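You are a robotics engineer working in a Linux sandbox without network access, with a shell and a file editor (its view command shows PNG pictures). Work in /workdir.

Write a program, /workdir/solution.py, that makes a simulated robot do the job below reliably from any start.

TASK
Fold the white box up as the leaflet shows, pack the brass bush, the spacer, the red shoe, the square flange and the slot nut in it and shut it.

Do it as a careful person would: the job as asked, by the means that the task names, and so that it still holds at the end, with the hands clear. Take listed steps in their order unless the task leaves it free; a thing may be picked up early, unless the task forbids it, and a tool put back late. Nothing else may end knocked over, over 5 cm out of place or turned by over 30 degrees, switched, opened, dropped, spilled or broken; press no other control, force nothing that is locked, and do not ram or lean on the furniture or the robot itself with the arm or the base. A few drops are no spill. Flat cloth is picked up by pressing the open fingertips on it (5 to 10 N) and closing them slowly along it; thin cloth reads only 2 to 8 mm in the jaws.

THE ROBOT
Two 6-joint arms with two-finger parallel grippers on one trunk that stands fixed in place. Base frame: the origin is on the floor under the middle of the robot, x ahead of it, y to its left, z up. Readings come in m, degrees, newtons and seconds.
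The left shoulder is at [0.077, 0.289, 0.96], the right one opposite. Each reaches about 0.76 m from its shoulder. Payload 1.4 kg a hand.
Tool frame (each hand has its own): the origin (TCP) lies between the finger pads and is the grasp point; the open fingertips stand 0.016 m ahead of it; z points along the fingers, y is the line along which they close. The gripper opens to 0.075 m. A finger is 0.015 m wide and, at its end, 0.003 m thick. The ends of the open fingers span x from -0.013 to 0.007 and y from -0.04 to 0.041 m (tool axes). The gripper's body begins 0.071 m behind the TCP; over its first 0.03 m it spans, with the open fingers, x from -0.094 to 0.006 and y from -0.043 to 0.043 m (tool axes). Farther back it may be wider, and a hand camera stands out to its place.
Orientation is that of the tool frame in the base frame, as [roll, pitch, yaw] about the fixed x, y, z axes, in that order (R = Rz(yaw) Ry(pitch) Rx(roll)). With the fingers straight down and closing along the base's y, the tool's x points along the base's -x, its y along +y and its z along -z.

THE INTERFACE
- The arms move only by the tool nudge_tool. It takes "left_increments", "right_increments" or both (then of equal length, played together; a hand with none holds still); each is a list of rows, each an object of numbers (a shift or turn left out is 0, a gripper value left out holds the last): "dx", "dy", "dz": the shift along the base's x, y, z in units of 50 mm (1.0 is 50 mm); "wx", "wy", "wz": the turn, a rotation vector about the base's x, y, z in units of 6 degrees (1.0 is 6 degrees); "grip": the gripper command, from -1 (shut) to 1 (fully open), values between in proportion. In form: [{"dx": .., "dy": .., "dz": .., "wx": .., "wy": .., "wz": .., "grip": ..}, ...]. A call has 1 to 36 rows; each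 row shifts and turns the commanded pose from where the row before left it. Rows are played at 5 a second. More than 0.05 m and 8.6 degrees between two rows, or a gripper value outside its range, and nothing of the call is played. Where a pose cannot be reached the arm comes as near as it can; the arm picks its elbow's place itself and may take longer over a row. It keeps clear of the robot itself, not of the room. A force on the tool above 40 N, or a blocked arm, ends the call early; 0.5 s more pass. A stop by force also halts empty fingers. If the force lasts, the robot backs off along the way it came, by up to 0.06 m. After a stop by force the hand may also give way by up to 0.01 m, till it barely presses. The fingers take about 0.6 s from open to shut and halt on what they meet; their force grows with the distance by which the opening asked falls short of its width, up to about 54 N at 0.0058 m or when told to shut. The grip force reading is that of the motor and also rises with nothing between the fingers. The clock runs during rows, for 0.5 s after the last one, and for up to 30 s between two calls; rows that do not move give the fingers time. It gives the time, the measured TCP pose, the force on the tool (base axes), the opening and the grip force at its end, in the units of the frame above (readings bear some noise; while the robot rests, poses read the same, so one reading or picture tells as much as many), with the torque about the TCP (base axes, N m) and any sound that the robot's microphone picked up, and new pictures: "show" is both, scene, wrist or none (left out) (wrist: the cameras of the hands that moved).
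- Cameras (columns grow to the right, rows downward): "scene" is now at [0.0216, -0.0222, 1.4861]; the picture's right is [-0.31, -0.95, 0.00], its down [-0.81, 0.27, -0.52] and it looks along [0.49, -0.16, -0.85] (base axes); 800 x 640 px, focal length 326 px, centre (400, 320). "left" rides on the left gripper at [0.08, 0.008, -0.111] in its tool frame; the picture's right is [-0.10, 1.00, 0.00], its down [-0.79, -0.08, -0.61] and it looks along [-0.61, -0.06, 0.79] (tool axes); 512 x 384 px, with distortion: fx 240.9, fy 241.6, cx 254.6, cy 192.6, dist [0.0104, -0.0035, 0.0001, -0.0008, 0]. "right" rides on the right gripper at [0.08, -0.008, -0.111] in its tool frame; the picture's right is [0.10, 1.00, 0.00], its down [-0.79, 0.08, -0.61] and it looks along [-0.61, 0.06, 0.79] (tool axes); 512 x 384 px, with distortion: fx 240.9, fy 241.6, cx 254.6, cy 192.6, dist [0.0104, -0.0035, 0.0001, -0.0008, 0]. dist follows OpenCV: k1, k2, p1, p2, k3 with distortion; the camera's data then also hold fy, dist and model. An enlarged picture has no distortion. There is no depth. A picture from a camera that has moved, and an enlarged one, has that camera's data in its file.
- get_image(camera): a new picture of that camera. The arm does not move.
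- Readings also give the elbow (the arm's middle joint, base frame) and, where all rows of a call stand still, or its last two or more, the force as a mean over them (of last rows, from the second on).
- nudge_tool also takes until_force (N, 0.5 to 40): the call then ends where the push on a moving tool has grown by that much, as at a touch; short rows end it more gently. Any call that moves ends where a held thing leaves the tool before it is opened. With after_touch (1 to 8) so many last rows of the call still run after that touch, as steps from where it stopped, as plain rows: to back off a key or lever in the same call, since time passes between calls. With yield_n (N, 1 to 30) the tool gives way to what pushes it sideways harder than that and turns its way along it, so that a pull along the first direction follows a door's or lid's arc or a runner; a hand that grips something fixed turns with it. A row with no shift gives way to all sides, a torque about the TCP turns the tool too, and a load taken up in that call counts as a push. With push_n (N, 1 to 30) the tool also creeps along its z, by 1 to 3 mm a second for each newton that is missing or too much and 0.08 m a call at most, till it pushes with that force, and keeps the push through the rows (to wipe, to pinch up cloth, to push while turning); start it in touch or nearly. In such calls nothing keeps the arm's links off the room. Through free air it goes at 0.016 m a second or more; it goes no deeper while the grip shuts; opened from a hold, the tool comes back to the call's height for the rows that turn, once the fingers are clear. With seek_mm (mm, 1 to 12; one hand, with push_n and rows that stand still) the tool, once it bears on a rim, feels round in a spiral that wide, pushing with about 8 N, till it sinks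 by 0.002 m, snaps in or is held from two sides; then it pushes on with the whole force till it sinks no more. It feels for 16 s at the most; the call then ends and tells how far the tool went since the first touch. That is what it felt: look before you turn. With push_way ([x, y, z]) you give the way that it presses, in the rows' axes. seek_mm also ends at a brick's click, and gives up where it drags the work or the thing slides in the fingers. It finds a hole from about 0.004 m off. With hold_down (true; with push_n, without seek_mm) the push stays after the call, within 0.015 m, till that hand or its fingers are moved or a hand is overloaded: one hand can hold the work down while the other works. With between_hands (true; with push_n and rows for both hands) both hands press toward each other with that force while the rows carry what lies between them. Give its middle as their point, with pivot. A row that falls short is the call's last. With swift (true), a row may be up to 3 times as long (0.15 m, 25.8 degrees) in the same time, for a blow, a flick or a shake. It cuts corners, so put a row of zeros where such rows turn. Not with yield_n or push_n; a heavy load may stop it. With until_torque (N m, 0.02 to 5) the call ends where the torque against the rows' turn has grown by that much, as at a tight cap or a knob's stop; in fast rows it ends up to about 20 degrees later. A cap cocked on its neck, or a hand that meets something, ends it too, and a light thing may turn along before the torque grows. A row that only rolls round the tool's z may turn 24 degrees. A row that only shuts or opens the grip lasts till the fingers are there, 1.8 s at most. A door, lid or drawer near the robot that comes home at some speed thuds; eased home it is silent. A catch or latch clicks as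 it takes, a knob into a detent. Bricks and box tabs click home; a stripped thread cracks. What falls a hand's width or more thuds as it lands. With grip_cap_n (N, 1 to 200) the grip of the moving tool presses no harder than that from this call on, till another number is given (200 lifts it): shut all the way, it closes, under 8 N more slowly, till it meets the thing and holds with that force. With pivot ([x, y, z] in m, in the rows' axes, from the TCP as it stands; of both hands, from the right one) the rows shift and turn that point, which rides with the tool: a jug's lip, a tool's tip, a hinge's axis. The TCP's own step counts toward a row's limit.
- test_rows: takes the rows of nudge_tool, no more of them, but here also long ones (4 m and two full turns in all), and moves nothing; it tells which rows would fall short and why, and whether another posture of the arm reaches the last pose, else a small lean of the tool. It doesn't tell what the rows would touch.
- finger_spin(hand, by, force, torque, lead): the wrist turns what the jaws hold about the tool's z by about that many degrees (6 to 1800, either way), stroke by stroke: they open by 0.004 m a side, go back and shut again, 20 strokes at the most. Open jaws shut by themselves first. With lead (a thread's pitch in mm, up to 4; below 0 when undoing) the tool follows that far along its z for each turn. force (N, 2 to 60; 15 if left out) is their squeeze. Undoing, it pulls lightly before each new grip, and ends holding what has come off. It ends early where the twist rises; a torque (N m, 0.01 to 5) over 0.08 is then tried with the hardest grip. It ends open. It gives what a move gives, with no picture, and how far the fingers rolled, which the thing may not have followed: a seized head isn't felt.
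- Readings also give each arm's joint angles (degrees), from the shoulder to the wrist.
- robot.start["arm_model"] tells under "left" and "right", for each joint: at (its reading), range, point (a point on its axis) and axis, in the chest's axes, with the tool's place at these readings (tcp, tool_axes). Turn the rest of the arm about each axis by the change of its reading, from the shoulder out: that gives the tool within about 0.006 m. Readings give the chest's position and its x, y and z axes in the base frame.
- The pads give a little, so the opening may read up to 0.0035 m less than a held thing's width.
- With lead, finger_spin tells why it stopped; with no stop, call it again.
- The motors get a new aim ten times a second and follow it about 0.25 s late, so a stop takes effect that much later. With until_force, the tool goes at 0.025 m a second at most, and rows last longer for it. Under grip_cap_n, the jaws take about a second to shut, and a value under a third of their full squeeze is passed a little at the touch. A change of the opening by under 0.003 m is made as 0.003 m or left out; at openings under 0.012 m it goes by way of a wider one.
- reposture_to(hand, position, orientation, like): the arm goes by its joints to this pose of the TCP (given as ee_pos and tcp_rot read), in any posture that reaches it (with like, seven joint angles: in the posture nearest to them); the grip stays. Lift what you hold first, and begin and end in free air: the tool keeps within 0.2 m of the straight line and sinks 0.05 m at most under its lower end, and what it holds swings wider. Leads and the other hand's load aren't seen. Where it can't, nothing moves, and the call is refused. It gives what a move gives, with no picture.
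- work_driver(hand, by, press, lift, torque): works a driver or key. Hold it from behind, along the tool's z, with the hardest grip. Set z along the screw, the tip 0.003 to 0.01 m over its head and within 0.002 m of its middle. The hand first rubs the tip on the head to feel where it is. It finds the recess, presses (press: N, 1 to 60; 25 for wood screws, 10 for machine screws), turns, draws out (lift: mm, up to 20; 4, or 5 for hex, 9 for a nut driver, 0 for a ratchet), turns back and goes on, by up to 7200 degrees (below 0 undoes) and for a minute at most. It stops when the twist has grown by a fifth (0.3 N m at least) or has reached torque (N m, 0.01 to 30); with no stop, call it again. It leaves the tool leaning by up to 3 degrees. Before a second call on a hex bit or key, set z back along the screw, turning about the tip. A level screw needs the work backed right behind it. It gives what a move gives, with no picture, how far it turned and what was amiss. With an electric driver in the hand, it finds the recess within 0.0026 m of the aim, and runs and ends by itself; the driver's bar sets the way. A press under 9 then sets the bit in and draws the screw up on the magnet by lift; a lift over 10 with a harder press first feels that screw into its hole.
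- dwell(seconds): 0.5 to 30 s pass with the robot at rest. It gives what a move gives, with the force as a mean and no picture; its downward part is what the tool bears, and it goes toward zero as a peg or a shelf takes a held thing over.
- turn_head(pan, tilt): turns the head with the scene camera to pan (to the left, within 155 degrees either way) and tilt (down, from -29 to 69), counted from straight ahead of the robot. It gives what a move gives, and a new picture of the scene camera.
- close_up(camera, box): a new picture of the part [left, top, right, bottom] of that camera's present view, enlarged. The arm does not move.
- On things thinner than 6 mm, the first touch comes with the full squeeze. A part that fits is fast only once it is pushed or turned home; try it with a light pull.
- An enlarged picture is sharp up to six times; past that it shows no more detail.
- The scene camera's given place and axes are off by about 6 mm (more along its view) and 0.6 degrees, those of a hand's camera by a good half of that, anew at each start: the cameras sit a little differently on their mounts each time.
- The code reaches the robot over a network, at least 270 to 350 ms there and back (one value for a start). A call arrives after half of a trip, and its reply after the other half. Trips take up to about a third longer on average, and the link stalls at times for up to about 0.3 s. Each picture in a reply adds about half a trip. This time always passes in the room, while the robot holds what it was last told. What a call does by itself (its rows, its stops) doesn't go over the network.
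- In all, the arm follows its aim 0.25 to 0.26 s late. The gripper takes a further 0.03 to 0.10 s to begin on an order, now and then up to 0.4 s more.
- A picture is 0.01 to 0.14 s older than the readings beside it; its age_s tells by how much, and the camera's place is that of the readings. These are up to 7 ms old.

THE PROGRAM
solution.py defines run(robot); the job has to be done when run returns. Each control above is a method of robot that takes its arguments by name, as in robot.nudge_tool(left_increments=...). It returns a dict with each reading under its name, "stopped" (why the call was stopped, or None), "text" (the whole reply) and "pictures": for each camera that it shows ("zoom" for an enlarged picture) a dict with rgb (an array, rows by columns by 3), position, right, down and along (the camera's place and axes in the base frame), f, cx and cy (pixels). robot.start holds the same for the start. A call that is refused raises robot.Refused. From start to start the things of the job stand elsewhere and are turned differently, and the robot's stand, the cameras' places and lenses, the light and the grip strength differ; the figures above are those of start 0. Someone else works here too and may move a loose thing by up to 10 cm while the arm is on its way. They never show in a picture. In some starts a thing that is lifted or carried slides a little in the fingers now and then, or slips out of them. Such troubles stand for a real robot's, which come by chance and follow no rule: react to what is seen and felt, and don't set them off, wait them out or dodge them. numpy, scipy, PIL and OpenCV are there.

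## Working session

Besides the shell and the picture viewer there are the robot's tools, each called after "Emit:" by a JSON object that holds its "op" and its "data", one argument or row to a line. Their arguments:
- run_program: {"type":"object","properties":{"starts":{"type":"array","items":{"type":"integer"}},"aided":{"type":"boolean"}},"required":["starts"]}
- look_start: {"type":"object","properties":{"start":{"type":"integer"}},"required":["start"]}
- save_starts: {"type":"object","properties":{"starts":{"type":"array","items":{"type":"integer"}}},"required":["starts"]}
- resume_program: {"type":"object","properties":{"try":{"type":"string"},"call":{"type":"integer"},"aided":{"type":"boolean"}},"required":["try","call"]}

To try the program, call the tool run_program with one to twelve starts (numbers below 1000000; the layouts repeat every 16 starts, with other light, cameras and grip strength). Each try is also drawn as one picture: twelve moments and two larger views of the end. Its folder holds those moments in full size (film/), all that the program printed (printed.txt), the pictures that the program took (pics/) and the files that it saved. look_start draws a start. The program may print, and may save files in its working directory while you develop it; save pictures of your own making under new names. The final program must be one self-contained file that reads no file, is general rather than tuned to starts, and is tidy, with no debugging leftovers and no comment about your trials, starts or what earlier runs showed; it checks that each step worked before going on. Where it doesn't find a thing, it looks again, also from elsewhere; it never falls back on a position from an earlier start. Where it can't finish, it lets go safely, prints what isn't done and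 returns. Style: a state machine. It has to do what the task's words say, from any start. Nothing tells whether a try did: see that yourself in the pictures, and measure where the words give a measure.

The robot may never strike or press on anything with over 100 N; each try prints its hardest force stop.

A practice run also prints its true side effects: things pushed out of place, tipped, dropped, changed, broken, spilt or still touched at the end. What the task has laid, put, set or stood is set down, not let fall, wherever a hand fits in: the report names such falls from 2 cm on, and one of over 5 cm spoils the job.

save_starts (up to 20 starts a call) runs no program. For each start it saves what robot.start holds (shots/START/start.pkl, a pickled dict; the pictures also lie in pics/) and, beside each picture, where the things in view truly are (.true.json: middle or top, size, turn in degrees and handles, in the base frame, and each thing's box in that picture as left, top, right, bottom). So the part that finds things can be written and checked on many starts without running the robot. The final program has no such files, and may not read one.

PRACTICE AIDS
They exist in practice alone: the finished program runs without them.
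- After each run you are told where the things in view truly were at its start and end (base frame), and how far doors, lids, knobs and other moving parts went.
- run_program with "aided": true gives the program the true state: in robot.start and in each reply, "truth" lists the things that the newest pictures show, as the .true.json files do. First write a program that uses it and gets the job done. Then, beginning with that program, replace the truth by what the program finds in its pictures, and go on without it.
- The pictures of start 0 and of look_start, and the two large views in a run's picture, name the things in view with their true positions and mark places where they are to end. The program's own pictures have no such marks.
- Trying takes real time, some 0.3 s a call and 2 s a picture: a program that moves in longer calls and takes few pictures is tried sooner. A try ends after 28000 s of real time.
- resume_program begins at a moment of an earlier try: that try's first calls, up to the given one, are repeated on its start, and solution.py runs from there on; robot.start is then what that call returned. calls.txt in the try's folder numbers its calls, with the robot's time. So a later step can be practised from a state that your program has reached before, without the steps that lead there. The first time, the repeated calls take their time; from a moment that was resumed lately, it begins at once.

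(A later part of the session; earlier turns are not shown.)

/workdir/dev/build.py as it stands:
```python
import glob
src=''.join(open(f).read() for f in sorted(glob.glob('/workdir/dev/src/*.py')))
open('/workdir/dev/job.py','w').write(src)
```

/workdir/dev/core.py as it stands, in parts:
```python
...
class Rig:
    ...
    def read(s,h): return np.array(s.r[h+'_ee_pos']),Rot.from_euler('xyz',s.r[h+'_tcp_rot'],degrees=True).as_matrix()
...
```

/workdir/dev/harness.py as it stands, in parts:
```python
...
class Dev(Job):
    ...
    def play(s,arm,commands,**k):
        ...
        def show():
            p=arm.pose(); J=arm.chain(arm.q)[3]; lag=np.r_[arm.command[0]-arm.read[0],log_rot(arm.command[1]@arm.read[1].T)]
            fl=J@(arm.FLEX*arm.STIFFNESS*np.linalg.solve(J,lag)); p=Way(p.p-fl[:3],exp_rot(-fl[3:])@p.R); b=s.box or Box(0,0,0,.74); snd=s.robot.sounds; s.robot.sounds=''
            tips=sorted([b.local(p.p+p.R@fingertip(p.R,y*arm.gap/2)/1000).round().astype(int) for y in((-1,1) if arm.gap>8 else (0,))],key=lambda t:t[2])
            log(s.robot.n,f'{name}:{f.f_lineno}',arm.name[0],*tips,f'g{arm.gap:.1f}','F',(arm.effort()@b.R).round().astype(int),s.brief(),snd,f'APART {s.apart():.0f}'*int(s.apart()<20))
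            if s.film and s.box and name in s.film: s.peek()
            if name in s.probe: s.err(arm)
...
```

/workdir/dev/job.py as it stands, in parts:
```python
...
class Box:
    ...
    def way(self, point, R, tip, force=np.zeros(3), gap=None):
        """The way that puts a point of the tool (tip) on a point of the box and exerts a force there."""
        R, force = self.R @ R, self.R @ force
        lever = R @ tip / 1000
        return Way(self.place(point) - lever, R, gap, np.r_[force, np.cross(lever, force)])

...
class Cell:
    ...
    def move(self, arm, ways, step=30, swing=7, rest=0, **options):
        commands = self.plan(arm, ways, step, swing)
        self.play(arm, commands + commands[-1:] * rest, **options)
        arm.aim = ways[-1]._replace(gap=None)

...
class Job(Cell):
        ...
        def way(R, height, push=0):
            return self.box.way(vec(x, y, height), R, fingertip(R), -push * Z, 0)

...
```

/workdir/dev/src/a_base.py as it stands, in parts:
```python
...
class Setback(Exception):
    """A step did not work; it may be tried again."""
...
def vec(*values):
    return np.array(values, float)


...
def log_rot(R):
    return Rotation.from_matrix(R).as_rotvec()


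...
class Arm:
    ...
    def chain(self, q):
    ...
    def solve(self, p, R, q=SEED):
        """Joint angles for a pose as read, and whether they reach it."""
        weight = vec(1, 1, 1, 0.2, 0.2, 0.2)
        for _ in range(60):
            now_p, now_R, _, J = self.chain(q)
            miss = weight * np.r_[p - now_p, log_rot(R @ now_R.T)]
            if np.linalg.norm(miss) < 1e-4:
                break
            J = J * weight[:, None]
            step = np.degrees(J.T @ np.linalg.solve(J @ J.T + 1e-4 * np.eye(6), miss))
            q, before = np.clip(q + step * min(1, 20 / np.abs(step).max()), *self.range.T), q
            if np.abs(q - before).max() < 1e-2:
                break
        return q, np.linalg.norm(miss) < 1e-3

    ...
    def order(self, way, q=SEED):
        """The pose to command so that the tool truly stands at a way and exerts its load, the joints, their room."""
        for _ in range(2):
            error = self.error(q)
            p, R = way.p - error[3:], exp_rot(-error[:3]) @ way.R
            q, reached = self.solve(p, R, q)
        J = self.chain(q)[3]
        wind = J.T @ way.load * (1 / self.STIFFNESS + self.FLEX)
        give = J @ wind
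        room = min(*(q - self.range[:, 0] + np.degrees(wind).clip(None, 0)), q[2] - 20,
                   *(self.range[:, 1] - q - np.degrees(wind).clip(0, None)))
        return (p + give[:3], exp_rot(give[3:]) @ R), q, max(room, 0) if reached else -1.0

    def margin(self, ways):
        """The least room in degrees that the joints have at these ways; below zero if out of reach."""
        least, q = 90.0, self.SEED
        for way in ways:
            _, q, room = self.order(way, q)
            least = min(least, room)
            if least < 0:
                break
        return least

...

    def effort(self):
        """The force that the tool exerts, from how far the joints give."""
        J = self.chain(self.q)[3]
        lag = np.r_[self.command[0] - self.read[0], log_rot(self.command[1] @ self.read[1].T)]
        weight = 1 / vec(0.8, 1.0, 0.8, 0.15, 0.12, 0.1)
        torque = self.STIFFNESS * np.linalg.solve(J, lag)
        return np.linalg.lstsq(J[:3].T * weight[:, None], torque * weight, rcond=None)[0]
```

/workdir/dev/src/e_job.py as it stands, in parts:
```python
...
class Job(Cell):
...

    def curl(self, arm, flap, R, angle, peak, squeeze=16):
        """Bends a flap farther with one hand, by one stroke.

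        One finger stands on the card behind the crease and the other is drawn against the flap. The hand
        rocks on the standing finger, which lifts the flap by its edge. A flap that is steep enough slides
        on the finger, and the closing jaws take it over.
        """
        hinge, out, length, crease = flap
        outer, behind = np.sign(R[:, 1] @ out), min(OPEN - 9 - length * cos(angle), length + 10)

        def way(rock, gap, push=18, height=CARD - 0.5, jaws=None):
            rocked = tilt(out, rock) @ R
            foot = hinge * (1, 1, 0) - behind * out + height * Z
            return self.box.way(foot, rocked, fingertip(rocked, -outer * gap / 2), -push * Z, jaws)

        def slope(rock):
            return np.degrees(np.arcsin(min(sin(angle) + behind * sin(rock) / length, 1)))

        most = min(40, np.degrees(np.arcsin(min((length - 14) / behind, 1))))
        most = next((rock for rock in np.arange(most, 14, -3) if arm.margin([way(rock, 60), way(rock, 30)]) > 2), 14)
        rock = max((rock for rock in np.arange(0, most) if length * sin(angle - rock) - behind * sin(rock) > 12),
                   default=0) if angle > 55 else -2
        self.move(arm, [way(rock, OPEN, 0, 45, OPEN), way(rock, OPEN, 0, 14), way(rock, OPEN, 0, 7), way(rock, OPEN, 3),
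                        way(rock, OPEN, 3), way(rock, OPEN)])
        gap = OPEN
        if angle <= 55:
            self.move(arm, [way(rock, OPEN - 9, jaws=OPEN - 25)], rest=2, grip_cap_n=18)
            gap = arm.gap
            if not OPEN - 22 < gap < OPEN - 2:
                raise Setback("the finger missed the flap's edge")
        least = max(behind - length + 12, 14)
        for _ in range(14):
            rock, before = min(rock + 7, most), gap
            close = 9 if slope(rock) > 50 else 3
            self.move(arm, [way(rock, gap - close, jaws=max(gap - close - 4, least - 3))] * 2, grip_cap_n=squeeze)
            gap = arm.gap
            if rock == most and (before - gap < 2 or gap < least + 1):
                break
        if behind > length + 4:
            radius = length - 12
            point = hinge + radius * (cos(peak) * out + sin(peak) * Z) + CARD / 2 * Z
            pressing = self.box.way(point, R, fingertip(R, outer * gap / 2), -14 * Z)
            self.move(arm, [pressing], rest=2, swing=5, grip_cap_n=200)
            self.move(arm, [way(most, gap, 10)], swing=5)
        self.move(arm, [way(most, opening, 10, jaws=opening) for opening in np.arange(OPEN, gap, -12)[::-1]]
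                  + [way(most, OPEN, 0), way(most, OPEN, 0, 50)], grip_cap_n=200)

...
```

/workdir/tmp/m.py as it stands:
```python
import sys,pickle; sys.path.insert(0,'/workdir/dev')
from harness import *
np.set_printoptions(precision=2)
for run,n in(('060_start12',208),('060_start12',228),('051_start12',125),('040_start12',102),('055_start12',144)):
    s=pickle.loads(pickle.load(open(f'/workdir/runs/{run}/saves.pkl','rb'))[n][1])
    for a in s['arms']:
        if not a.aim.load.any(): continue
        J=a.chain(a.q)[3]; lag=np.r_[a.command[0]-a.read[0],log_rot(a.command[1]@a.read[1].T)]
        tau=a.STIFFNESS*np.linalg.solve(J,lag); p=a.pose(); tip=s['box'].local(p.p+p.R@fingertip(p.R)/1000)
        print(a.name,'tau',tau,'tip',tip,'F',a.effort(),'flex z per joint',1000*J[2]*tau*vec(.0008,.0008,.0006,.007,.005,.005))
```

Emit:
{"op": "resume_program", "data": {
  "try": "057_start12",
  "call": 161,
  "aided": true
}}

```text
start 12: the program ran to its end; ended at 459 s after 59 calls; force stops 1, the hardest at 43 N; side effects: sample box left dust is still touched; picture: runs/062_start12/film.png
truly, at the start (base frame, m): white box middle [0.477, -0.137, 0.741], turned 165.0 degrees; brass bush middle [0.665, 0.299, 0.75], turned 50.0 degrees; white box inside top [0.476, -0.139, 0.743], turned 165.0 degrees; spacer middle [0.622, 0.19, 0.748], turned -124.0 degrees; red shoe middle [0.548, 0.212, 0.749], turned 56.0 degrees; square flange middle [0.462, 0.211, 0.748], turned -67.0 degrees; slot nut middle [0.403, 0.3, 0.75], turned 87.0 degrees; white box right side middle [0.369, -0.108, 0.741], turned to -0.0 degrees (shut 90.0, open 0.0); white box right front ear middle [0.397, -0.004, 0.741], turned to -0.0 degrees (shut 90.0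, open 0.0); white box right back ear middle [0.342, -0.21, 0.741], turned to 0.0 degrees (shut 90.0, open 0.0); white box front wall middle [0.504, -0.034, 0.741], turned to -0.0 degrees (shut 90.0, open 0.0); white box back wall middle [0.449, -0.24, 0.741], turned to -0.0 degrees (shut 90.0, open 0.0); white box wall top middle [0.512, -0.007, 0.741], turned to -0.0 degrees (shut 90.0, open 0.0); white box inner wall middle [0.519, 0.019, 0.741], turned to -0.0 degrees (shut 90.0, open 0.0); white box right lid wing middle [0.325, -0.314, 0.741], turned to 0.0 degrees (shut 90.0, open 0.0); black collet nut middle [0.439, 0.459, 0.752], turned 0.0 degrees
truly, at the end (base frame, m): white box middle [0.419, -0.106, 0.742], turned 169.0 degrees; white box inside top [0.419, -0.107, 0.743], turned 169.0 degrees; spacer middle [0.622, 0.19, 0.748], turned -124.0 degrees; white box left lid wing middle [0.443, -0.325, 0.75], turned to 152.4 degrees (shut 90.0, open 0.0); white box lid middle [0.379, -0.309, 0.741], turned to 0.1 degrees (shut 90.0, open 0.0); white box wall top middle [0.434, -0.029, 0.791], turned to 85.2 degrees (shut 90.0, open 0.0); white box inner wall middle [0.434, -0.032, 0.767], turned to 93.9 degrees (shut 90.0, open 0.0); white box front wall middle [0.435, -0.025, 0.766], turned to 89.4 degrees (shut 90.0, open 0.0); white box right front ear middle [0.378, -0.018, 0.767], turned to 89.6 degrees (shut 90.0, open 0.0); white box lid flap middle [0.361, -0.404, 0.742], turned to 0.6 degrees (shut 90.0, open 0.0); white box back wall middle [0.399, -0.21, 0.742], turned to -0.1 degrees (shut 90.0, open 0.0); white box right side middle [0.334, -0.089, 0.766], turned to 88.9 degrees (shut 90.0, open 0.0); white box left side middle [0.505,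 -0.122, 0.766], turned to 89.0 degrees (shut 90.0, open 0.0); white box left back ear middle [0.462, -0.196, 0.767], turned to 84.8 degrees (shut 90.0, open 0.0); white box right lid wing middle [0.28, -0.293, 0.741], turned to -0.0 degrees (shut 90.0, open 0.0); white box right back ear middle [0.345, -0.173, 0.767], turned to 85.3 degrees (shut 90.0, open 0.0)
truly, parts that move: white box right side turns from 90 (shut) to 0 (open) degrees: -0 at the start, -0 to 89 on the way, 88.9 at the end; white box right front ear turns from 90 (shut) to 0 (open) degrees: -0 at the start, -0 to 89.6 on the way, 89.6 at the end; white box right back ear turns from 90 (shut) to 0 (open) degrees: 0 at the start, 0 to 85.7 on the way, 85.3 at the end; white box front wall turns from 90 (shut) to 0 (open) degrees: -0 at the start, -0 to 89.4 on the way, 89.4 at the end; white box back wall turns from 90 (shut) to 0 (open) degrees: -0 at the start, -0.3 to -0 on the way, -0.1 at the end; white box wall top turns from 90 (shut) to 0 (open) degrees: -0 at the start, -0 to 85.2 on the way, 85.2 at the end; white box inner wall turns from 90 (shut) to 0 (open) degrees: -0 at the start, -0 to 94 on the way, 93.9 at the end; white box right lid wing turns from 90 (shut) to 0 (open) degrees: 0 at the start, 0 to 0 on the way, -0 at the end
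SETBACK a move was stopped (stopped in row 2 (right hand): the force on the tool passed its limit at 43 N (the readings are from after the stop); the commanded pose is now the measured one)
```

```bash
cd /workdir && cat runs/062_start12/log.txt | cut -c1-130
```

```text
== fold_wings 161 368.7
162 locate [ 422. -112.  740.] -6.2  
164 locate [ 422. -112.  740.] -6.2  
165 curl:779 r [ 133 -219    0] [  58 -219    2] g74.4 F [  3   0 -19] box[0 0 2] 0   
166 curl:783 r [ 124 -219    0] [  59 -219    2] g65.6 F [  2   0 -19] box[0 0 2] 0   
167 curl:791 r [  61 -219    3] [ 125 -219    9] g64.0 F [  1   0 -19] box[0 0 2] 0 fW=12  
168 curl:791 r [  60 -218    2] [ 122 -217   16] g63.2 F [  1   0 -18] box[0 0 2] 0 fW=23  
169 curl:791 r [  62 -219    3] [ 114 -219   21] g56.0 F [  1   0 -18] box[0 0 2] 0 fW=6  
170 curl:791 r [  61 -220    1] [ 104 -219   22] g48.4 F [ -1   1 -16] box[1 0 2] 0   
171 curl:791 r [  61 -221    0] [  95 -221   22] g40.4 F [-6  3 -9] box[1 0 2] 0   
172 curl:791 r [  63 -221    1] [  87 -221   22] g32.0 F [-10   4  -7] box[2 0 2] 0   
173 curl:791 r [  64 -221    1] [  83 -221   16] g24.4 F [-15   6  -2] box[3 0 2] 0   
174 curl:791 r [  66 -221    1] [  78 -221   11] g16.0 F [-18   7   2] box[4 0 2] 0   
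175 curl:791 r [  67 -221    1] [  74 -221    7] g9.6 F [-25   9   8] box[5 0 2] 0   
176 curl:801 r [  57 -220   51] [ 115 -220   99] g75.2 F [-1  0  1] box[4 0 2] 0   
177 locate [ 426. -112.  740.] -6.3 box[0 0 2] 0 
== fold_wings 177 394.8
178 locate [ 426. -112.  740.] -6.3 box[0 0 2] 0 
180 locate [ 426. -112.  740.] -6.3 box[0 0 2] 0 
181 curl:779 r [ 133 -220    0] [  57 -220    2] g75.2 F [  3   0 -18] box[0 0 2] 0   
182 curl:783 r [ 123 -220    0] [  58 -220    2] g65.6 F [  2   0 -18] box[0 0 2] 0   
183 curl:791 r [  59 -219    2] [ 123 -219    9] g64.8 F [  1   0 -18] box[0 0 2] 0 fW=17  
184 curl:791 r [  59 -219    3] [ 121 -219   17] g63.6 F [  1   0 -17] box[0 0 2] 0 fW=27  
185 curl:791 r [  61 -221    2] [ 116 -221   22] g58.8 F [ -1   1 -13] box[0 0 2] 0 fW=37  
186 curl:791 r [  66 -218    2] [ 113 -218   27] g52.8 F [-6  2 -9] box[-1  1  2] -1 fW=43  
187 curl:791 r [  70 -219    3] [ 105 -219   28] g43.6 F [-16   5   2] box[-4  2  2] -1 fW=25  
188 curl:791 r [  71 -219    4] [  97 -219   27] g35.2 F [-26   8   9] box[-4  2  2] -1 fW=20  
189 curl:791 r [  71 -219    3] [  91 -219   21] g26.8 F [-29   9  11] box[-3  2  2] -1   
190 curl:791 r [  72 -220    3] [  86 -220   16] g18.8 F [-33  11  16] box[-3  2  2] -1   
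191 curl:791 r [  72 -219    3] [  80 -219   10] g10.4 F [-34  11  16] box[-3  2  2] -1   
192 curl:801 r [  55 -222   49] [ 112 -221   97] g75.2 F [-1  1  1] box[-7  2  2] -2   
193 locate [ 419. -109.  740.] -7.8 box[0 0 2] -0 
== fold_wings 193 419.6
194 locate [ 419. -109.  740.] -7.8 box[0 0 2] -0 
196 locate [ 419. -109.  740.] -7.8 box[0 0 2] -0 
197 curl:779 r [ 130 -220    0] [  55 -220    3] g74.8 F [  3   0 -18] box[0 0 2] -0   
198 curl:783 r [ 123 -220    1] [  55 -219    3] g67.2 F [  2   0 -18] box[0 0 2] -0   
199 curl:791 r [  60 -218    2] [ 122 -218    9] g62.0 F [  1   0 -17] box[0 0 2] -0 fW=34  
200 curl:791 r [  62 -217    3] [ 118 -217   16] g57.6 F [  0   0 -17] box[0 0 2] -0 fW=46  
201 curl:791 r [  66 -217    2] [ 114 -217   21] g51.6 F [ -4   1 -10] box[0 0 2] -0 fW=56  
202 curl:791 r [  68 -217    2] [ 107 -217   24] g44.8 F [-11   3  -1] box[-2  2  2] -0 fW=62  
203 curl:791 r [  70 -217    3] [ 101 -217   25] g38.4 F [-22   6  10] box[-6  3  2] -1 fB=85  
204 curl:791 r [  72 -217    5] [  96 -218   29] g34.0 F [-38  11  18] box[-8  4  2] -2 fW=67  
205 curl:791 r [  72 -217    4] [  96 -217   28] g34.0 F [-41  11  21] box[-8  4  2] -2   
206 curl:801 r [  53 -222   50] [ 111 -221   98] g75.2 F [0 0 0] box[-14   4   2] -3 fW=35  
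207 locate [ 406. -103.  740.] -10.7 box[0 0 2] -0 
== fold_wings 207 440.5
208 locate [ 406. -103.  740.] -10.7 box[0 0 2] -0 
210 locate [ 406. -103.  740.] -10.7 box[0 0 2] -0 
211 curl:779 r [ 125 -219    0] [  50 -219    2] g75.2 F [  3  -1 -18] box[0 0 2] -0   
212 curl:783 r [ 113 -219    0] [  50 -219    2] g63.2 F [  2   0 -18] box[0 0 2] -0 fW=42  
213 curl:791 r [  51 -219    2] [ 108 -219    7] g56.8 F [  2  -1 -18] box[0 0 2] -0 fW=60  
214 curl:791 r [  52 -219    3] [ 103 -219   13] g51.6 F [  1  -1 -18] box[0 0 2] -0 fW=74  
215 curl:791 r [  53 -220    3] [  89 -220   15] g38.4 F [  0   0 -17] box[0 0 2] -0 fW=99  
216 curl:791 r [  53 -220    2] [  77 -220   14] g27.2 F [ -2   1 -14] box[0 0 2] -0 fW=124  
217 curl:791 r [  54 -220    0] [  66 -220    8] g14.4 F [-11   4  -4] box[1 0 2] -0 fW=155  
219 play:524 l [13 57 83] [11 87 84] g30.4 F [ 0  0 -2] box[13 -1  2] -0 fW=152  STOP:row 2 (right hand): the force on the tool pa
219 curl:791 r [  59 -220    5] [  68 -219   12] g11.2 F [-3  1  5] box[13 -1  2] -0   
SETBACK a move was stopped (stopped in row 2 (right hand): the force on the tool passed its limit at 43 N (the readings are from a
end {'far wing': 152.3, 'lid': 0.1, 'top': 85.2, 'inner': 93.9, 'front': 89.4, 'near front ear': 89.6, 'tuck': 0.6, 'back': -0.1, 
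```

```bash
cd /workdir && python - <<'E'
p='dev/src/a_base.py'; s=open(p).read()
old=s[s.index("        J = self.chain(q)[3]\n        wind"):s.index("    def margin(")]
new='''        now_p, now_R, _, J = self.chain(q)
        wound = q + np.degrees(J.T @ way.load * (1 / self.STIFFNESS + self.FLEX))
        wound_p, wound_R = self.chain(wound)[:2]
        room = min(np.min([q, wound] - self.range[:, 0]), np.min(self.range[:, 1] - [q, wound]), q[2] - 20)
        return (p + wound_p - now_p, wound_R @ now_R.T @ R), q, max(room, 0) if reached else -1.0

'''
s=s.replace(old,new)
old=s[s.index("    def effort(self):"):]
new='''    def torques(self):
        """What the joints exert, from how far they lag behind their command."""
        p, R = self.chain(self.q)[:2]
        wound = self.solve(self.command[0] + p - self.read[0], self.command[1] @ self.read[1].T @ R, self.q)[0]
        return self.STIFFNESS * np.radians(wound - self.q)

    def effort(self):
        """The force that the tool exerts."""
        J, weight = self.chain(self.q)[3], 1 / vec(0.8, 1.0, 0.8, 0.15, 0.12, 0.1)
        return np.linalg.lstsq(J[:3].T * weight[:, None], self.torques() * weight, rcond=None)[0]
'''
s=s.replace(old,new)
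open(p,'w').write(s)
p='dev/harness.py'; s=open(p).read()
s=s.replace("""lag=np.r_[arm.command[0]-arm.read[0],log_rot(arm.command[1]@arm.read[1].T)]
            fl=J@(arm.FLEX*arm.STIFFNESS*np.linalg.solve(J,lag))""","""fl=J@(arm.FLEX*arm.torques())""")
open(p,'w').write(s)
E
sed -i 's/tau=a.STIFFNESS\*np.linalg.solve(J,lag)/tau=a.torques()/' tmp/m.py; python tmp/m.py
```

```text
left tau [ 0.05 17.05 -0.06  2.52  0.32 -0.13] tip [   6.19 -140.29  -15.76] F [ -2.51  -1.52 -17.74] flex z per joint [-0.   -8.46  0.01 -2.23 -0.09 -0.  ]
left tau [ 0.11 14.99  4.06  2.35  0.34 -0.14] tip [   6.17 -140.59  -15.91] F [ -2.42  -1.9  -18.23] flex z per joint [-0.   -7.44 -0.88 -2.07 -0.1  -0.  ]
right tau [-0.09 10.43  4.22  0.6   2.13 -0.07] tip [ -8.58 -65.84  -6.15] F [  1.43   0.76 -29.97] flex z per joint [-0.   -2.82 -0.47 -0.13 -0.78 -0.  ]
right tau [-0.07 10.4   4.22  0.59  2.13 -0.07] tip [ -8.21 -64.91  -6.24] F [  1.38   0.7  -29.93] flex z per joint [-0.   -2.81 -0.47 -0.12 -0.78 -0.  ]
left tau [ 0.37  9.25  0.05 -0.06  0.32  0.05] tip [-0.28 77.86 -1.69] F [  0.25   0.16 -14.23] flex z per joint [-0.   -3.52 -0.01 -0.   -0.02  0.  ]
```

```bash
cd /workdir && python - <<'E'
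p='dev/src/e_job.py'; s=open(p).read()
old=s[s.index("        gap = OPEN\n        if angle <= 55:"):s.index("        if behind > length + 4:")]
new='''        gap = OPEN
        if angle <= 55:
            self.move(arm, [way(rock, OPEN - 9, jaws=OPEN - 25)], rest=2, grip_cap_n=18)
            gap = arm.gap
            if not OPEN - 22 < gap < OPEN - 2:
                raise Setback("the finger missed the flap's edge")
        slack, least = gap - (OPEN - 9), max(behind - length + 12, 16)
        for _ in range(14):
            rock, before = min(rock + 7, most), gap
            stuck = behind * cos(rock) + length * cos(slope(rock)) + slack
            gap = max(gap - 9, least) if slope(rock) > 52 or gap < stuck - 8 else stuck
            self.move(arm, [way(rock, gap, jaws=gap - 5)] * 2, grip_cap_n=squeeze)
            gap = arm.gap
            if slope(rock) < 40 and gap < stuck - 3.5 or rock == most and (before - gap < 4 or gap < least + 1):
                break
'''
s=s.replace(old,new)
s=s.replace("most = min(40, np.degrees(np.arcsin(min((length - 14) / behind, 1))))","most = min(40, 22 + 3 * angle, np.degrees(np.arcsin(min((length - 14) / behind, 1))))")
s=s.replace('''            self.move(arm, [way(most, gap, 10)], swing=5)
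        self.move(arm, [way(most, opening, 10, jaws=opening) for opening in np.arange(OPEN, gap, -12)[::-1]]
                  + [way(most, OPEN, 0), way(most, OPEN, 0, 50)], grip_cap_n=200)''','''            self.move(arm, [way(rock, gap, 10)], swing=5)
        self.move(arm, [way(rock, opening, 10, jaws=opening) for opening in np.arange(OPEN, gap, -12)[::-1]]
                  + [way(rock, OPEN, 0), way(rock, OPEN, 0, 50)], grip_cap_n=200)''')
open(p,'w').write(s)
E
```

```text
(no output)
```

Emit:
{"op": "resume_program", "data": {
  "try": "057_start12",
  "call": 161,
  "aided": true
}}

```text
start 12: the program ran to its end; ended at 530 s after 109 calls; force stops 0; side effects: none; picture: runs/063_start12/film.png
truly, at the start (base frame, m): white box middle [0.477, -0.137, 0.741], turned 165.0 degrees; brass bush middle [0.665, 0.299, 0.75], turned 50.0 degrees; white box inside top [0.476, -0.139, 0.743], turned 165.0 degrees; spacer middle [0.622, 0.19, 0.748], turned -124.0 degrees; red shoe middle [0.548, 0.212, 0.749], turned 56.0 degrees; square flange middle [0.462, 0.211, 0.748], turned -67.0 degrees; slot nut middle [0.403, 0.3, 0.75], turned 87.0 degrees; white box right side middle [0.369, -0.108, 0.741], turned to -0.0 degrees (shut 90.0, open 0.0); white box right front ear middle [0.397, -0.004, 0.741], turned to -0.0 degrees (shut 90.0, open 0.0); white box right back ear middle [0.342, -0.21, 0.741], turned to 0.0 degrees (shut 90.0, open 0.0); white box front wall middle [0.504, -0.034, 0.741], turned to -0.0 degrees (shut 90.0, open 0.0); white box back wall middle [0.449, -0.24, 0.741], turned to -0.0 degrees (shut 90.0, open 0.0); white box wall top middle [0.512, -0.007, 0.741], turned to -0.0 degrees (shut 90.0,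 open 0.0); white box inner wall middle [0.519, 0.019, 0.741], turned to -0.0 degrees (shut 90.0, open 0.0); white box right lid wing middle [0.325, -0.314, 0.741], turned to 0.0 degrees (shut 90.0, open 0.0); black collet nut middle [0.439, 0.459, 0.752], turned 0.0 degrees
truly, at the end (base frame, m): white box middle [0.412, -0.109, 0.742], turned 172.0 degrees; white box inside top [0.412, -0.11, 0.743], turned 172.0 degrees; spacer middle [0.622, 0.19, 0.748], turned -124.0 degrees; white box wall top middle [0.423, -0.031, 0.791], turned to 85.3 degrees (shut 90.0, open 0.0); white box left lid wing middle [0.48, -0.331, 0.75], turned to 27.0 degrees (shut 90.0, open 0.0); white box inner wall middle [0.423, -0.035, 0.767], turned to 93.8 degrees (shut 90.0, open 0.0); white box front wall middle [0.424, -0.028, 0.766], turned to 89.4 degrees (shut 90.0, open 0.0); white box right front ear middle [0.366, -0.023, 0.767], turned to 89.6 degrees (shut 90.0, open 0.0); white box lid middle [0.382, -0.314, 0.741], turned to 0.0 degrees (shut 90.0, open 0.0); white box left side middle [0.498, -0.121, 0.766], turned to 89.0 degrees (shut 90.0, open 0.0); white box lid flap middle [0.369, -0.409, 0.742], turned to 0.3 degrees (shut 90.0, open 0.0); white box right side middle [0.326, -0.096, 0.766], turned to 88.9 degrees (shut 90.0, open 0.0); white box left back ear middle [0.459, -0.197, 0.766], turned to 84.9 degrees (shut 90.0, open 0.0); white box back wall middle [0.397, -0.214, 0.742], turned to -0.0 degrees (shut 90.0, open 0.0); white box right back ear middle [0.342, -0.18, 0.766], turned to 85.5 degrees (shut 90.0, open 0.0); white box right lid wing middle [0.282, -0.302, 0.741], turned to -0.0 degrees (shut 90.0, open 0.0)
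truly, parts that move: white box right side turns from 90 (shut) to 0 (open) degrees: -0 at the start, -0 to 89 on the way, 88.9 at the end; white box right front ear turns from 90 (shut) to 0 (open) degrees: -0 at the start, -0 to 89.6 on the way, 89.6 at the end; white box right back ear turns from 90 (shut) to 0 (open) degrees: 0 at the start, 0 to 85.7 on the way, 85.5 at the end; white box front wall turns from 90 (shut) to 0 (open) degrees: -0 at the start, -0 to 89.4 on the way, 89.4 at the end; white box back wall turns from 90 (shut) to 0 (open) degrees: -0 at the start, -0.1 to -0 on the way, -0 at the end; white box wall top turns from 90 (shut) to 0 (open) degrees: -0 at the start, -0 to 85.3 on the way, 85.3 at the end; white box inner wall turns from 90 (shut) to 0 (open) degrees: -0 at the start, -0 to 94 on the way, 93.8 at the end; white box right lid wing turns from 90 (shut) to 0 (open) degrees: 0 at the start, 0 to 0 on the way, -0 at the end
```

```bash
cd /workdir && grep -v locate runs/063_start12/log.txt | cut -c1-130 | sed 's/box\[0 0 2\] -\?0//; s/  */ /g'
```

```text
== fold_wings 161 368.7
165 curl:781 r [ 133 -219 0] [ 58 -219 3] g74.4 F [ 3 0 -19] 
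166 curl:785 r [ 124 -220 0] [ 58 -219 2] g66.0 F [ 2 0 -18] 
167 curl:794 r [ 60 -218 2] [ 125 -218 8] g65.2 F [ 2 -1 -19] fW=11 
168 curl:794 r [ 60 -217 3] [ 123 -217 16] g64.0 F [ 2 -1 -19] fW=23 
169 curl:794 r [ 61 -218 3] [ 119 -218 24] g60.8 F [ 1 0 -18] fW=34 
170 curl:794 r [ 64 -218 4] [ 116 -218 25] g56.8 F [ 0 0 -16] box[-1 1 2] -1 fW=13 
171 curl:804 r [ 56 -219 48] [ 125 -219 76] g74.4 F [-1 1 3] box[-1 1 2] -1 
== fold_wings 172 386.5
176 curl:781 r [ 131 -220 0] [ 57 -220 2] g74.4 F [ 3 0 -18] 
177 curl:785 r [ 125 -219 1] [ 57 -219 3] g67.6 F [ 2 0 -18] 
178 curl:794 r [ 58 -220 2] [ 124 -221 9] g66.4 F [ 2 0 -17] fW=25 
179 curl:794 r [ 60 -219 3] [ 121 -219 17] g62.4 F [ 1 0 -17] fW=36 
180 curl:794 r [ 62 -219 3] [ 117 -219 24] g58.8 F [ 0 0 -16] fW=48 
181 curl:804 r [ 55 -221 46] [ 126 -221 71] g75.2 F [-3 2 7] fW=20 
== fold_wings 182 401.6
186 curl:781 r [ 131 -221 0] [ 56 -221 2] g74.8 F [ 2 0 -18] 
187 curl:785 r [ 122 -220 1] [ 57 -220 2] g65.6 F [ 2 0 -18] 
188 curl:794 r [ 61 -220 2] [ 121 -220 8] g60.8 F [ 1 0 -17] fW=32 
189 curl:804 r [ 56 -222 47] [ 130 -222 53] g74.4 F [-1 1 4] fW=22 
== fold_wings 190 413.7
194 curl:781 r [ 130 -219 0] [ 56 -219 2] g74.4 F [ 3 0 -19] 
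195 curl:785 r [ 122 -219 0] [ 58 -219 2] g63.6 F [ 2 0 -19] fW=22 
196 curl:794 r [ 61 -219 2] [ 120 -219 8] g59.2 F [ 1 0 -17] box[-1 0 2] -0 fW=35 
197 curl:794 r [ 63 -219 2] [ 117 -219 15] g56.0 F [ 0 0 -15] box[-1 0 2] -0 fW=46 
198 curl:804 r [ 56 -221 47] [ 130 -221 62] g75.2 F [-2 1 5] box[-1 1 2] -0 fW=21 
== fold_wings 199 426.9
203 curl:781 r [ 129 -219 0] [ 54 -219 2] g75.2 F [ 3 0 -18] 
204 curl:785 r [ 122 -220 0] [ 55 -220 2] g67.2 F [ 2 0 -18] 
205 curl:794 r [ 58 -219 2] [ 121 -219 9] g62.4 F [ 2 0 -17] fW=34 
206 curl:804 r [ 52 -221 48] [ 127 -221 54] g75.2 F [-1 1 4] box[-1 0 2] -0 fW=22 
== fold_wings 207 438.7
211 curl:781 r [ 129 -220 1] [ 54 -220 3] g74.8 F [ 3 0 -17] 
212 curl:785 r [ 122 -220 0] [ 55 -220 2] g67.2 F [ 2 0 -18] 
213 curl:794 r [ 57 -219 2] [ 121 -219 8] g63.6 F [ 2 0 -18] fW=34 
214 curl:794 r [ 59 -219 3] [ 118 -219 16] g60.8 F [ 1 0 -17] fW=46 
215 curl:794 r [ 61 -219 3] [ 112 -219 22] g54.8 F [ -1 1 -14] box[-2 1 2] -0 fW=52 
216 curl:804 r [ 52 -220 49] [ 123 -219 74] g75.2 F [0 0 0] box[-2 1 2] -0 fW=24 
== fold_wings 217 452.7
221 curl:781 r [ 130 -219 0] [ 55 -219 2] g75.2 F [ 2 0 -19] 
222 curl:785 r [ 120 -219 1] [ 57 -219 2] g62.8 F [ 2 0 -19] fW=25 
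223 curl:794 r [ 61 -219 2] [ 119 -219 9] g58.8 F [ 1 0 -17] fW=37 
224 curl:794 r [ 62 -219 3] [ 115 -219 15] g54.4 F [ 0 0 -15] fW=49 
225 curl:804 r [ 51 -223 48] [ 125 -223 63] g74.8 F [-1 2 5] fW=24 
== fold_wings 226 466.5
230 curl:781 r [ 129 -220 0] [ 54 -220 2] g74.8 F [ 3 0 -18] 
231 curl:785 r [ 121 -220 0] [ 55 -220 2] g66.0 F [ 2 0 -18] fW=25 
232 curl:794 r [ 59 -219 2] [ 119 -219 8] g60.4 F [ 1 0 -17] fW=38 
233 curl:804 r [ 53 -220 50] [ 128 -220 57] g75.2 F [ 0 0 -1] box[-1 0 2] -0 fW=25 
== fold_wings 234 478.1
238 curl:781 r [ 129 -219 0] [ 54 -219 2] g75.2 F [ 3 0 -19] 
239 curl:785 r [ 121 -221 1] [ 56 -221 2] g65.2 F [ 2 0 -18] fW=26 
240 curl:794 r [ 59 -219 2] [ 120 -218 9] g61.2 F [ 1 0 -17] fW=39 
241 curl:794 r [ 60 -219 3] [ 116 -219 16] g56.8 F [ 0 0 -16] fW=52 
242 curl:804 r [ 51 -221 49] [ 124 -221 64] g74.8 F [-1 1 3] fW=26 
== fold_wings 243 490.8
247 curl:781 r [ 130 -219 0] [ 55 -219 2] g74.8 F [ 2 0 -19] 
248 curl:785 r [ 121 -220 1] [ 58 -219 2] g62.8 F [ 2 0 -18] fW=27 
249 curl:794 r [ 61 -219 3] [ 119 -220 10] g58.4 F [ 1 0 -16] fW=40 
250 curl:794 r [ 63 -219 2] [ 115 -219 15] g54.0 F [ -1 1 -14] fW=52 
251 curl:804 r [ 53 -221 49] [ 126 -220 65] g74.8 F [0 0 1] box[-1 0 2] -0 fW=26 
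== fold_wings 252 504.2
256 curl:781 r [ 129 -220 1] [ 54 -219 3] g74.8 F [ 3 0 -19] 
257 curl:785 r [ 120 -220 1] [ 56 -220 2] g64.8 F [ 2 0 -18] fW=26 
258 curl:794 r [ 59 -219 2] [ 119 -219 8] g60.0 F [ 1 0 -17] fW=39 
259 curl:794 r [ 61 -219 2] [ 116 -219 15] g56.8 F [ 0 0 -15] fW=52 
260 curl:804 r [ 53 -220 47] [ 126 -219 62] g74.8 F [-1 1 4] fW=27 
== fold_wings 261 516.9
265 curl:781 r [ 127 -219 0] [ 52 -219 2] g74.8 F [ 3 0 -18] 
266 curl:785 r [ 119 -220 1] [ 54 -220 2] g64.8 F [ 2 0 -18] fW=28 
267 curl:794 r [ 58 -218 3] [ 117 -218 9] g59.2 F [ 1 0 -17] box[0 1 2] 0 fW=41 
268 curl:804 r [ 51 -220 49] [ 126 -220 55] g75.2 F [0 0 2] box[-1 0 2] 0 fW=27 
== fold_wings 269 528.8
end {'top': 85.3, 'far wing': 27.0, 'inner': 93.8, 'front': 89.4, 'near front ear': 89.6, 'lid': 0.0, 'far': 89.0, 'tuck': 0.3, 'n
```

```bash
cd /workdir && python - <<'E'
p='dev/src/e_job.py'; s=open(p).read()
old=s[s.index("        slack, least = gap"):s.index("        if behind > length + 4:")]
new='''        least, closing = max(behind - length + 12, 16), 0
        for _ in range(14):
            rock, before = min(rock + 7, most), gap
            self.move(arm, [way(rock, gap - np.clip(closing, 3, 8), jaws=max(gap - 11, least - 3))] * 2, grip_cap_n=squeeze)
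            gap, closing = arm.gap, before - arm.gap
            if rock == most and (closing < 2 or gap < least):
                break
'''
s=s.replace(old,new)
s=s.replace("peak, squeeze=16):","peak, squeeze=9):").replace("def way(rock, gap, push=18,","def way(rock, gap, push=20,").replace("jaws=OPEN - 25)], rest=2, grip_cap_n=18)","jaws=OPEN - 25)], rest=2, grip_cap_n=squeeze)")
old=s[s.index("        def slope(rock):"):s.index("        most = min(40")]
s=s.replace(old,"")
open(p,'w').write(s)
E
cat > dev/show.sh <<'E'
#!/bin/sh
# compact view of the newest run's log
d=$(ls -d /workdir/runs/${1:-}* | tail -1); grep -v " locate \| anchor " $d/log.txt | cut -c1-150 | sed 's/box\[0 0 [12]\] -\?0//; s/  */ /g; s/\[ /[/g'
E
chmod +x dev/show.sh
```

```text
(no output)
```

Emit:
{"op": "resume_program", "data": {
  "try": "057_start12",
  "call": 161,
  "aided": true
}}

```text
start 12: the program ran to its end; ended at 506 s after 85 calls; force stops 0; side effects: sample box lid is still touched; picture: runs/064_start12/film.png
truly, at the start (base frame, m): white box middle [0.477, -0.137, 0.741], turned 165.0 degrees; brass bush middle [0.665, 0.299, 0.75], turned 50.0 degrees; white box inside top [0.476, -0.139, 0.743], turned 165.0 degrees; spacer middle [0.622, 0.19, 0.748], turned -124.0 degrees; red shoe middle [0.548, 0.212, 0.749], turned 56.0 degrees; square flange middle [0.462, 0.211, 0.748], turned -67.0 degrees; slot nut middle [0.403, 0.3, 0.75], turned 87.0 degrees; white box right side middle [0.369, -0.108, 0.741], turned to -0.0 degrees (shut 90.0, open 0.0); white box right front ear middle [0.397, -0.004, 0.741], turned to -0.0 degrees (shut 90.0, open 0.0); white box right back ear middle [0.342, -0.21, 0.741], turned to 0.0 degrees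 (shut 90.0, open 0.0); white box front wall middle [0.504, -0.034, 0.741], turned to -0.0 degrees (shut 90.0, open 0.0); white box back wall middle [0.449, -0.24, 0.741], turned to -0.0 degrees (shut 90.0, open 0.0); white box wall top middle [0.512, -0.007, 0.741], turned to -0.0 degrees (shut 90.0, open 0.0); white box inner wall middle [0.519, 0.019, 0.741], turned to -0.0 degrees (shut 90.0, open 0.0); white box right lid wing middle [0.325, -0.314, 0.741], turned to 0.0 degrees (shut 90.0, open 0.0); black collet nut middle [0.439, 0.459, 0.752], turned 0.0 degrees
truly, at the end (base frame, m): white box middle [0.394, -0.103, 0.75], turned 174.0 degrees; white box inside top [0.393, -0.104, 0.751], turned 174.0 degrees; spacer middle [0.622, 0.19, 0.748], turned -124.0 degrees; white box right lid wing middle [0.275, -0.302, 0.728], turned to -0.0 degrees (shut 90.0, open 0.0); white box wall top middle [0.392, -0.024, 0.8], turned to 85.3 degrees (shut 90.0, open 0.0); white box left front ear middle [0.453, -0.03, 0.787], turned to 89.6 degrees (shut 90.0, open 0.0); white box inner wall middle [0.396, -0.028, 0.776], turned to 93.8 degrees (shut 90.0, open 0.0); white box front wall middle [0.397, -0.021, 0.776], turned to 89.4 degrees (shut 90.0, open 0.0); white box left side middle [0.474, -0.111, 0.79], turned to 89.0 degrees (shut 90.0, open 0.0); white box lid middle [0.374, -0.309, 0.746], turned to 0.1 degrees (shut 90.0, open 0.0); white box right front ear middle [0.34, -0.019, 0.765], turned to 89.6 degrees (shut 90.0, open 0.0); white box lid flap middle [0.364, -0.405, 0.744], turned to 0.2 degrees (shut 90.0, open 0.0); white box right back ear middle [0.323, -0.177, 0.762], turned to 85.4 degrees (shut 90.0, open 0.0); white box back wall middle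 [0.383, -0.208, 0.748], turned to -0.1 degrees (shut 90.0, open 0.0); white box right side middle [0.304, -0.094, 0.758], turned to 88.9 degrees (shut 90.0, open 0.0); white box left back ear middle [0.439, -0.189, 0.784], turned to 84.8 degrees (shut 90.0, open 0.0)
truly, parts that move: white box right side turns from 90 (shut) to 0 (open) degrees: -0 at the start, -0 to 89 on the way, 88.9 at the end; white box right front ear turns from 90 (shut) to 0 (open) degrees: -0 at the start, -0 to 89.6 on the way, 89.6 at the end; white box right back ear turns from 90 (shut) to 0 (open) degrees: 0 at the start, 0 to 85.7 on the way, 85.4 at the end; white box front wall turns from 90 (shut) to 0 (open) degrees: -0 at the start, -0 to 89.4 on the way, 89.4 at the end; white box back wall turns from 90 (shut) to 0 (open) degrees: -0 at the start, -0.2 to -0 on the way, -0.1 at the end; white box wall top turns from 90 (shut) to 0 (open) degrees: -0 at the start, -0 to 85.3 on the way, 85.3 at the end; white box inner wall turns from 90 (shut) to 0 (open) degrees: -0 at the start, -0 to 94 on the way, 93.8 at the end; white box right lid wing turns from 90 (shut) to 0 (open) degrees: 0 at the start, 0 to 0 on the way, -0 at the end
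SETBACK the finger missed the flap's edge
```

```bash
cd /workdir && dev/show.sh
```

```text
== fold_wings 161 368.7
165 curl:778 r [132 -219 0] [58 -219 2] g74.4 F [3 0 -21] 
166 curl:782 r [124 -219 1] [58 -219 2] g66.0 F [2 0 -20] 
167 curl:789 r [59 -218 2] [124 -218 8] g65.6 F [2 0 -20] fW=12 
168 curl:789 r [60 -217 3] [115 -217 14] g56.0 F [2 -1 -22] fW=4 
169 curl:789 r [60 -218 3] [102 -218 18] g44.8 F [1 0 -21] 
170 curl:789 r [59 -218 2] [90 -218 15] g33.6 F [0 0 -19] box[1 0 2] 0 
171 curl:789 r [60 -219 3] [80 -219 12] g22.0 F [-1 0 -19] box[1 0 2] 0 
172 curl:789 r [61 -219 3] [74 -219 9] g14.4 F [-2 1 -18] box[2 0 2] 0 
173 curl:799 r [58 -221 48] [127 -221 76] g74.4 F [-2 1 4] box[1 1 2] 0 
== fold_wings 174 388.9
178 curl:778 r [133 -219 0] [58 -219 2] g74.4 F [3 0 -21] 
179 curl:782 r [123 -220 0] [58 -220 2] g64.8 F [2 0 -20] fW=5 
180 curl:789 r [60 -220 2] [124 -220 8] g64.4 F [2 0 -20] fW=14 
181 curl:789 r [59 -221 3] [121 -221 16] g63.2 F [1 0 -19] fW=26 
182 curl:789 r [60 -220 3] [118 -220 24] g61.6 F [1 0 -20] fW=37 
183 curl:789 r [58 -219 3] [111 -219 29] g59.2 F [0 0 -19] fW=48 
184 curl:789 r [59 -219 4] [99 -219 29] g47.6 F [1 -1 -20] fW=24 
185 curl:789 r [60 -219 4] [90 -219 24] g36.0 F [1 -1 -21] 
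186 curl:789 r [61 -219 5] [80 -219 18] g23.6 F [0 -1 -21] 
187 curl:789 r [61 -220 5] [71 -220 11] g11.2 F [-3 0 -19] box[1 0 2] 0 
188 curl:799 r [55 -220 50] [118 -220 91] g75.2 F [1 0 0] box[1 0 2] 0 
== fold_wings 189 413.4
193 curl:778 r [129 -219 1] [54 -219 3] g74.8 F [3 0 -20] 
194 curl:782 r [120 -220 1] [56 -220 3] g63.6 F [2 0 -21] fW=25 
195 curl:789 r [59 -218 2] [118 -218 8] g59.6 F [1 0 -20] box[-1 0 2] 0 fW=38 
196 curl:789 r [61 -221 2] [113 -221 14] g53.6 F [-1 1 -15] box[-1 0 2] 0 fW=49 
197 curl:789 r [61 -218 2] [109 -218 21] g51.2 F [-3 1 -15] box[-1 0 2] 0 fW=60 
198 curl:789 r [63 -218 3] [103 -218 25] g45.2 F [-5 1 -12] box[-3 1 2] -1 fW=67 
199 curl:789 r [64 -216 5] [96 -217 28] g39.6 F [-9 2 -11] box[-7 2 2] -1 fW=72 
200 curl:789 r [62 -216 7] [88 -216 30] g34.8 F [-3 -1 -20] box[-15 4 2] -2 fW=72 
201 curl:789 r [62 -216 7] [88 -216 31] g34.8 F [-4 -1 -19] box[-16 4 2] -2 
202 curl:799 r [54 -220 49] [112 -220 96] g74.8 F [-7 2 8] box[-17 4 2] -2 fW=39 
== fold_wings 203 436.6
207 curl:778 r [124 -221 0] [50 -220 2] g74.8 F [3 0 -20] 
208 curl:782 r [105 -221 0] [49 -221 2] g56.4 F [3 0 -20] fW=54 
209 curl:789 r [51 -221 3] [98 -221 6] g46.4 F [2 0 -20] fW=76 
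210 curl:789 r [50 -220 2] [86 -220 10] g36.4 F [0 0 -18] fW=97 
211 curl:789 r [50 -220 2] [78 -220 12] g29.6 F [-2 1 -17] fW=119 
212 curl:789 r [51 -222 3] [69 -222 12] g20.0 F [-5 2 -13] fW=147 
213 curl:789 r [52 -221 4] [63 -221 12] g13.2 F [-5 2 -15] fW=158 
214 curl:789 r [53 -220 6] [62 -221 14] g12.8 F [-4 1 -19] fW=157 fB=85 
215 curl:799 r [48 -223 48] [105 -223 96] g75.2 F [-8 3 8] box[0 -1 2] -0 fW=87 
== fold_wings 216 457.4
220 curl:778 r [29 -221 1] [96 -221 33] g74.0 F [2 0 -20] 
221 curl:789 r [29 -221 1] [83 -221 33] g62.4 F [2 0 -19] fW=100 
222 curl:789 r [30 -222 1] [74 -222 27] g50.8 F [-1 1 -17] box[1 0 2] 0 fW=116 
223 curl:789 r [30 -222 2] [65 -222 23] g40.8 F [0 0 -19] box[1 0 2] 0 fW=134 
224 curl:789 r [32 -221 2] [58 -221 17] g30.0 F [0 0 -19] fW=151 
225 curl:789 r [31 -222 3] [48 -222 13] g19.2 F [2 -1 -24] fW=164 
226 curl:797 r [50 -221 7] [30 -221 7] g20.0 F [0 0 -14] box[1 0 2] 0 fW=172 
227 curl:798 r [31 -221 3] [48 -221 14] g20.0 F [4 -2 -17] box[1 0 2] 0 fW=164 
228 curl:799 r [34 -221 50] [97 -221 89] g74.4 F [-2 1 2] box[3 -1 2] 0 fW=100 
== fold_wings 229 479.2
233 curl:778 r [-79 -214 -7] [-153 -214 -3] g74.4 F [-1 0 -6] box[-4 0 13] -2 tilt11 
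234 curl:782 r [-89 -213 -8] [-142 -213 -4] g53.2 F [0 0 -2] box[-5 0 12] -1 tilt10 
235 curl:789 r [-74 -214 -4] [-117 -214 1] g44.0 F [1 0 -3] box[-5 2 11] -0 tilt10 
236 curl:789 r [-59 -212 -7] [-94 -212 1] g35.2 F [1 1 1] box[-11 4 22] 2 tilt21 
237 curl:789 r [-56 -212 -7] [-80 -212 1] g25.2 F [3 0 -4] box[-15 4 27] 2 tilt28 
238 curl:789 r [-57 -211 -7] [-70 -211 -1] g14.8 F [3 -1 -8] box[-16 4 26] 3 tilt28 
239 curl:799 r [-58 -218 48] [-128 -219 76] g75.2 F [2 1 5] box[-14 2 2] 4 
== fold_wings 240 496.8
244 curl:778 r [-81 -213 -8] [-156 -214 -4] g75.2 F [-1 1 0] box[-3 0 11] -2 tilt12 
245 curl:782 r [-91 -212 -9] [-142 -212 -5] g50.8 F [0 0 1] box[-3 0 10] -2 tilt11 
SETBACK the finger missed the flap's edge
end {'near wing': -0.0, 'top': 85.3, 'inner': 93.8, 'front': 89.4, 'far': 89.0, 'lid': 0.1, 'near front ear': 89.6, 'tuck': 0.2, 'near back ear': 85.4
```

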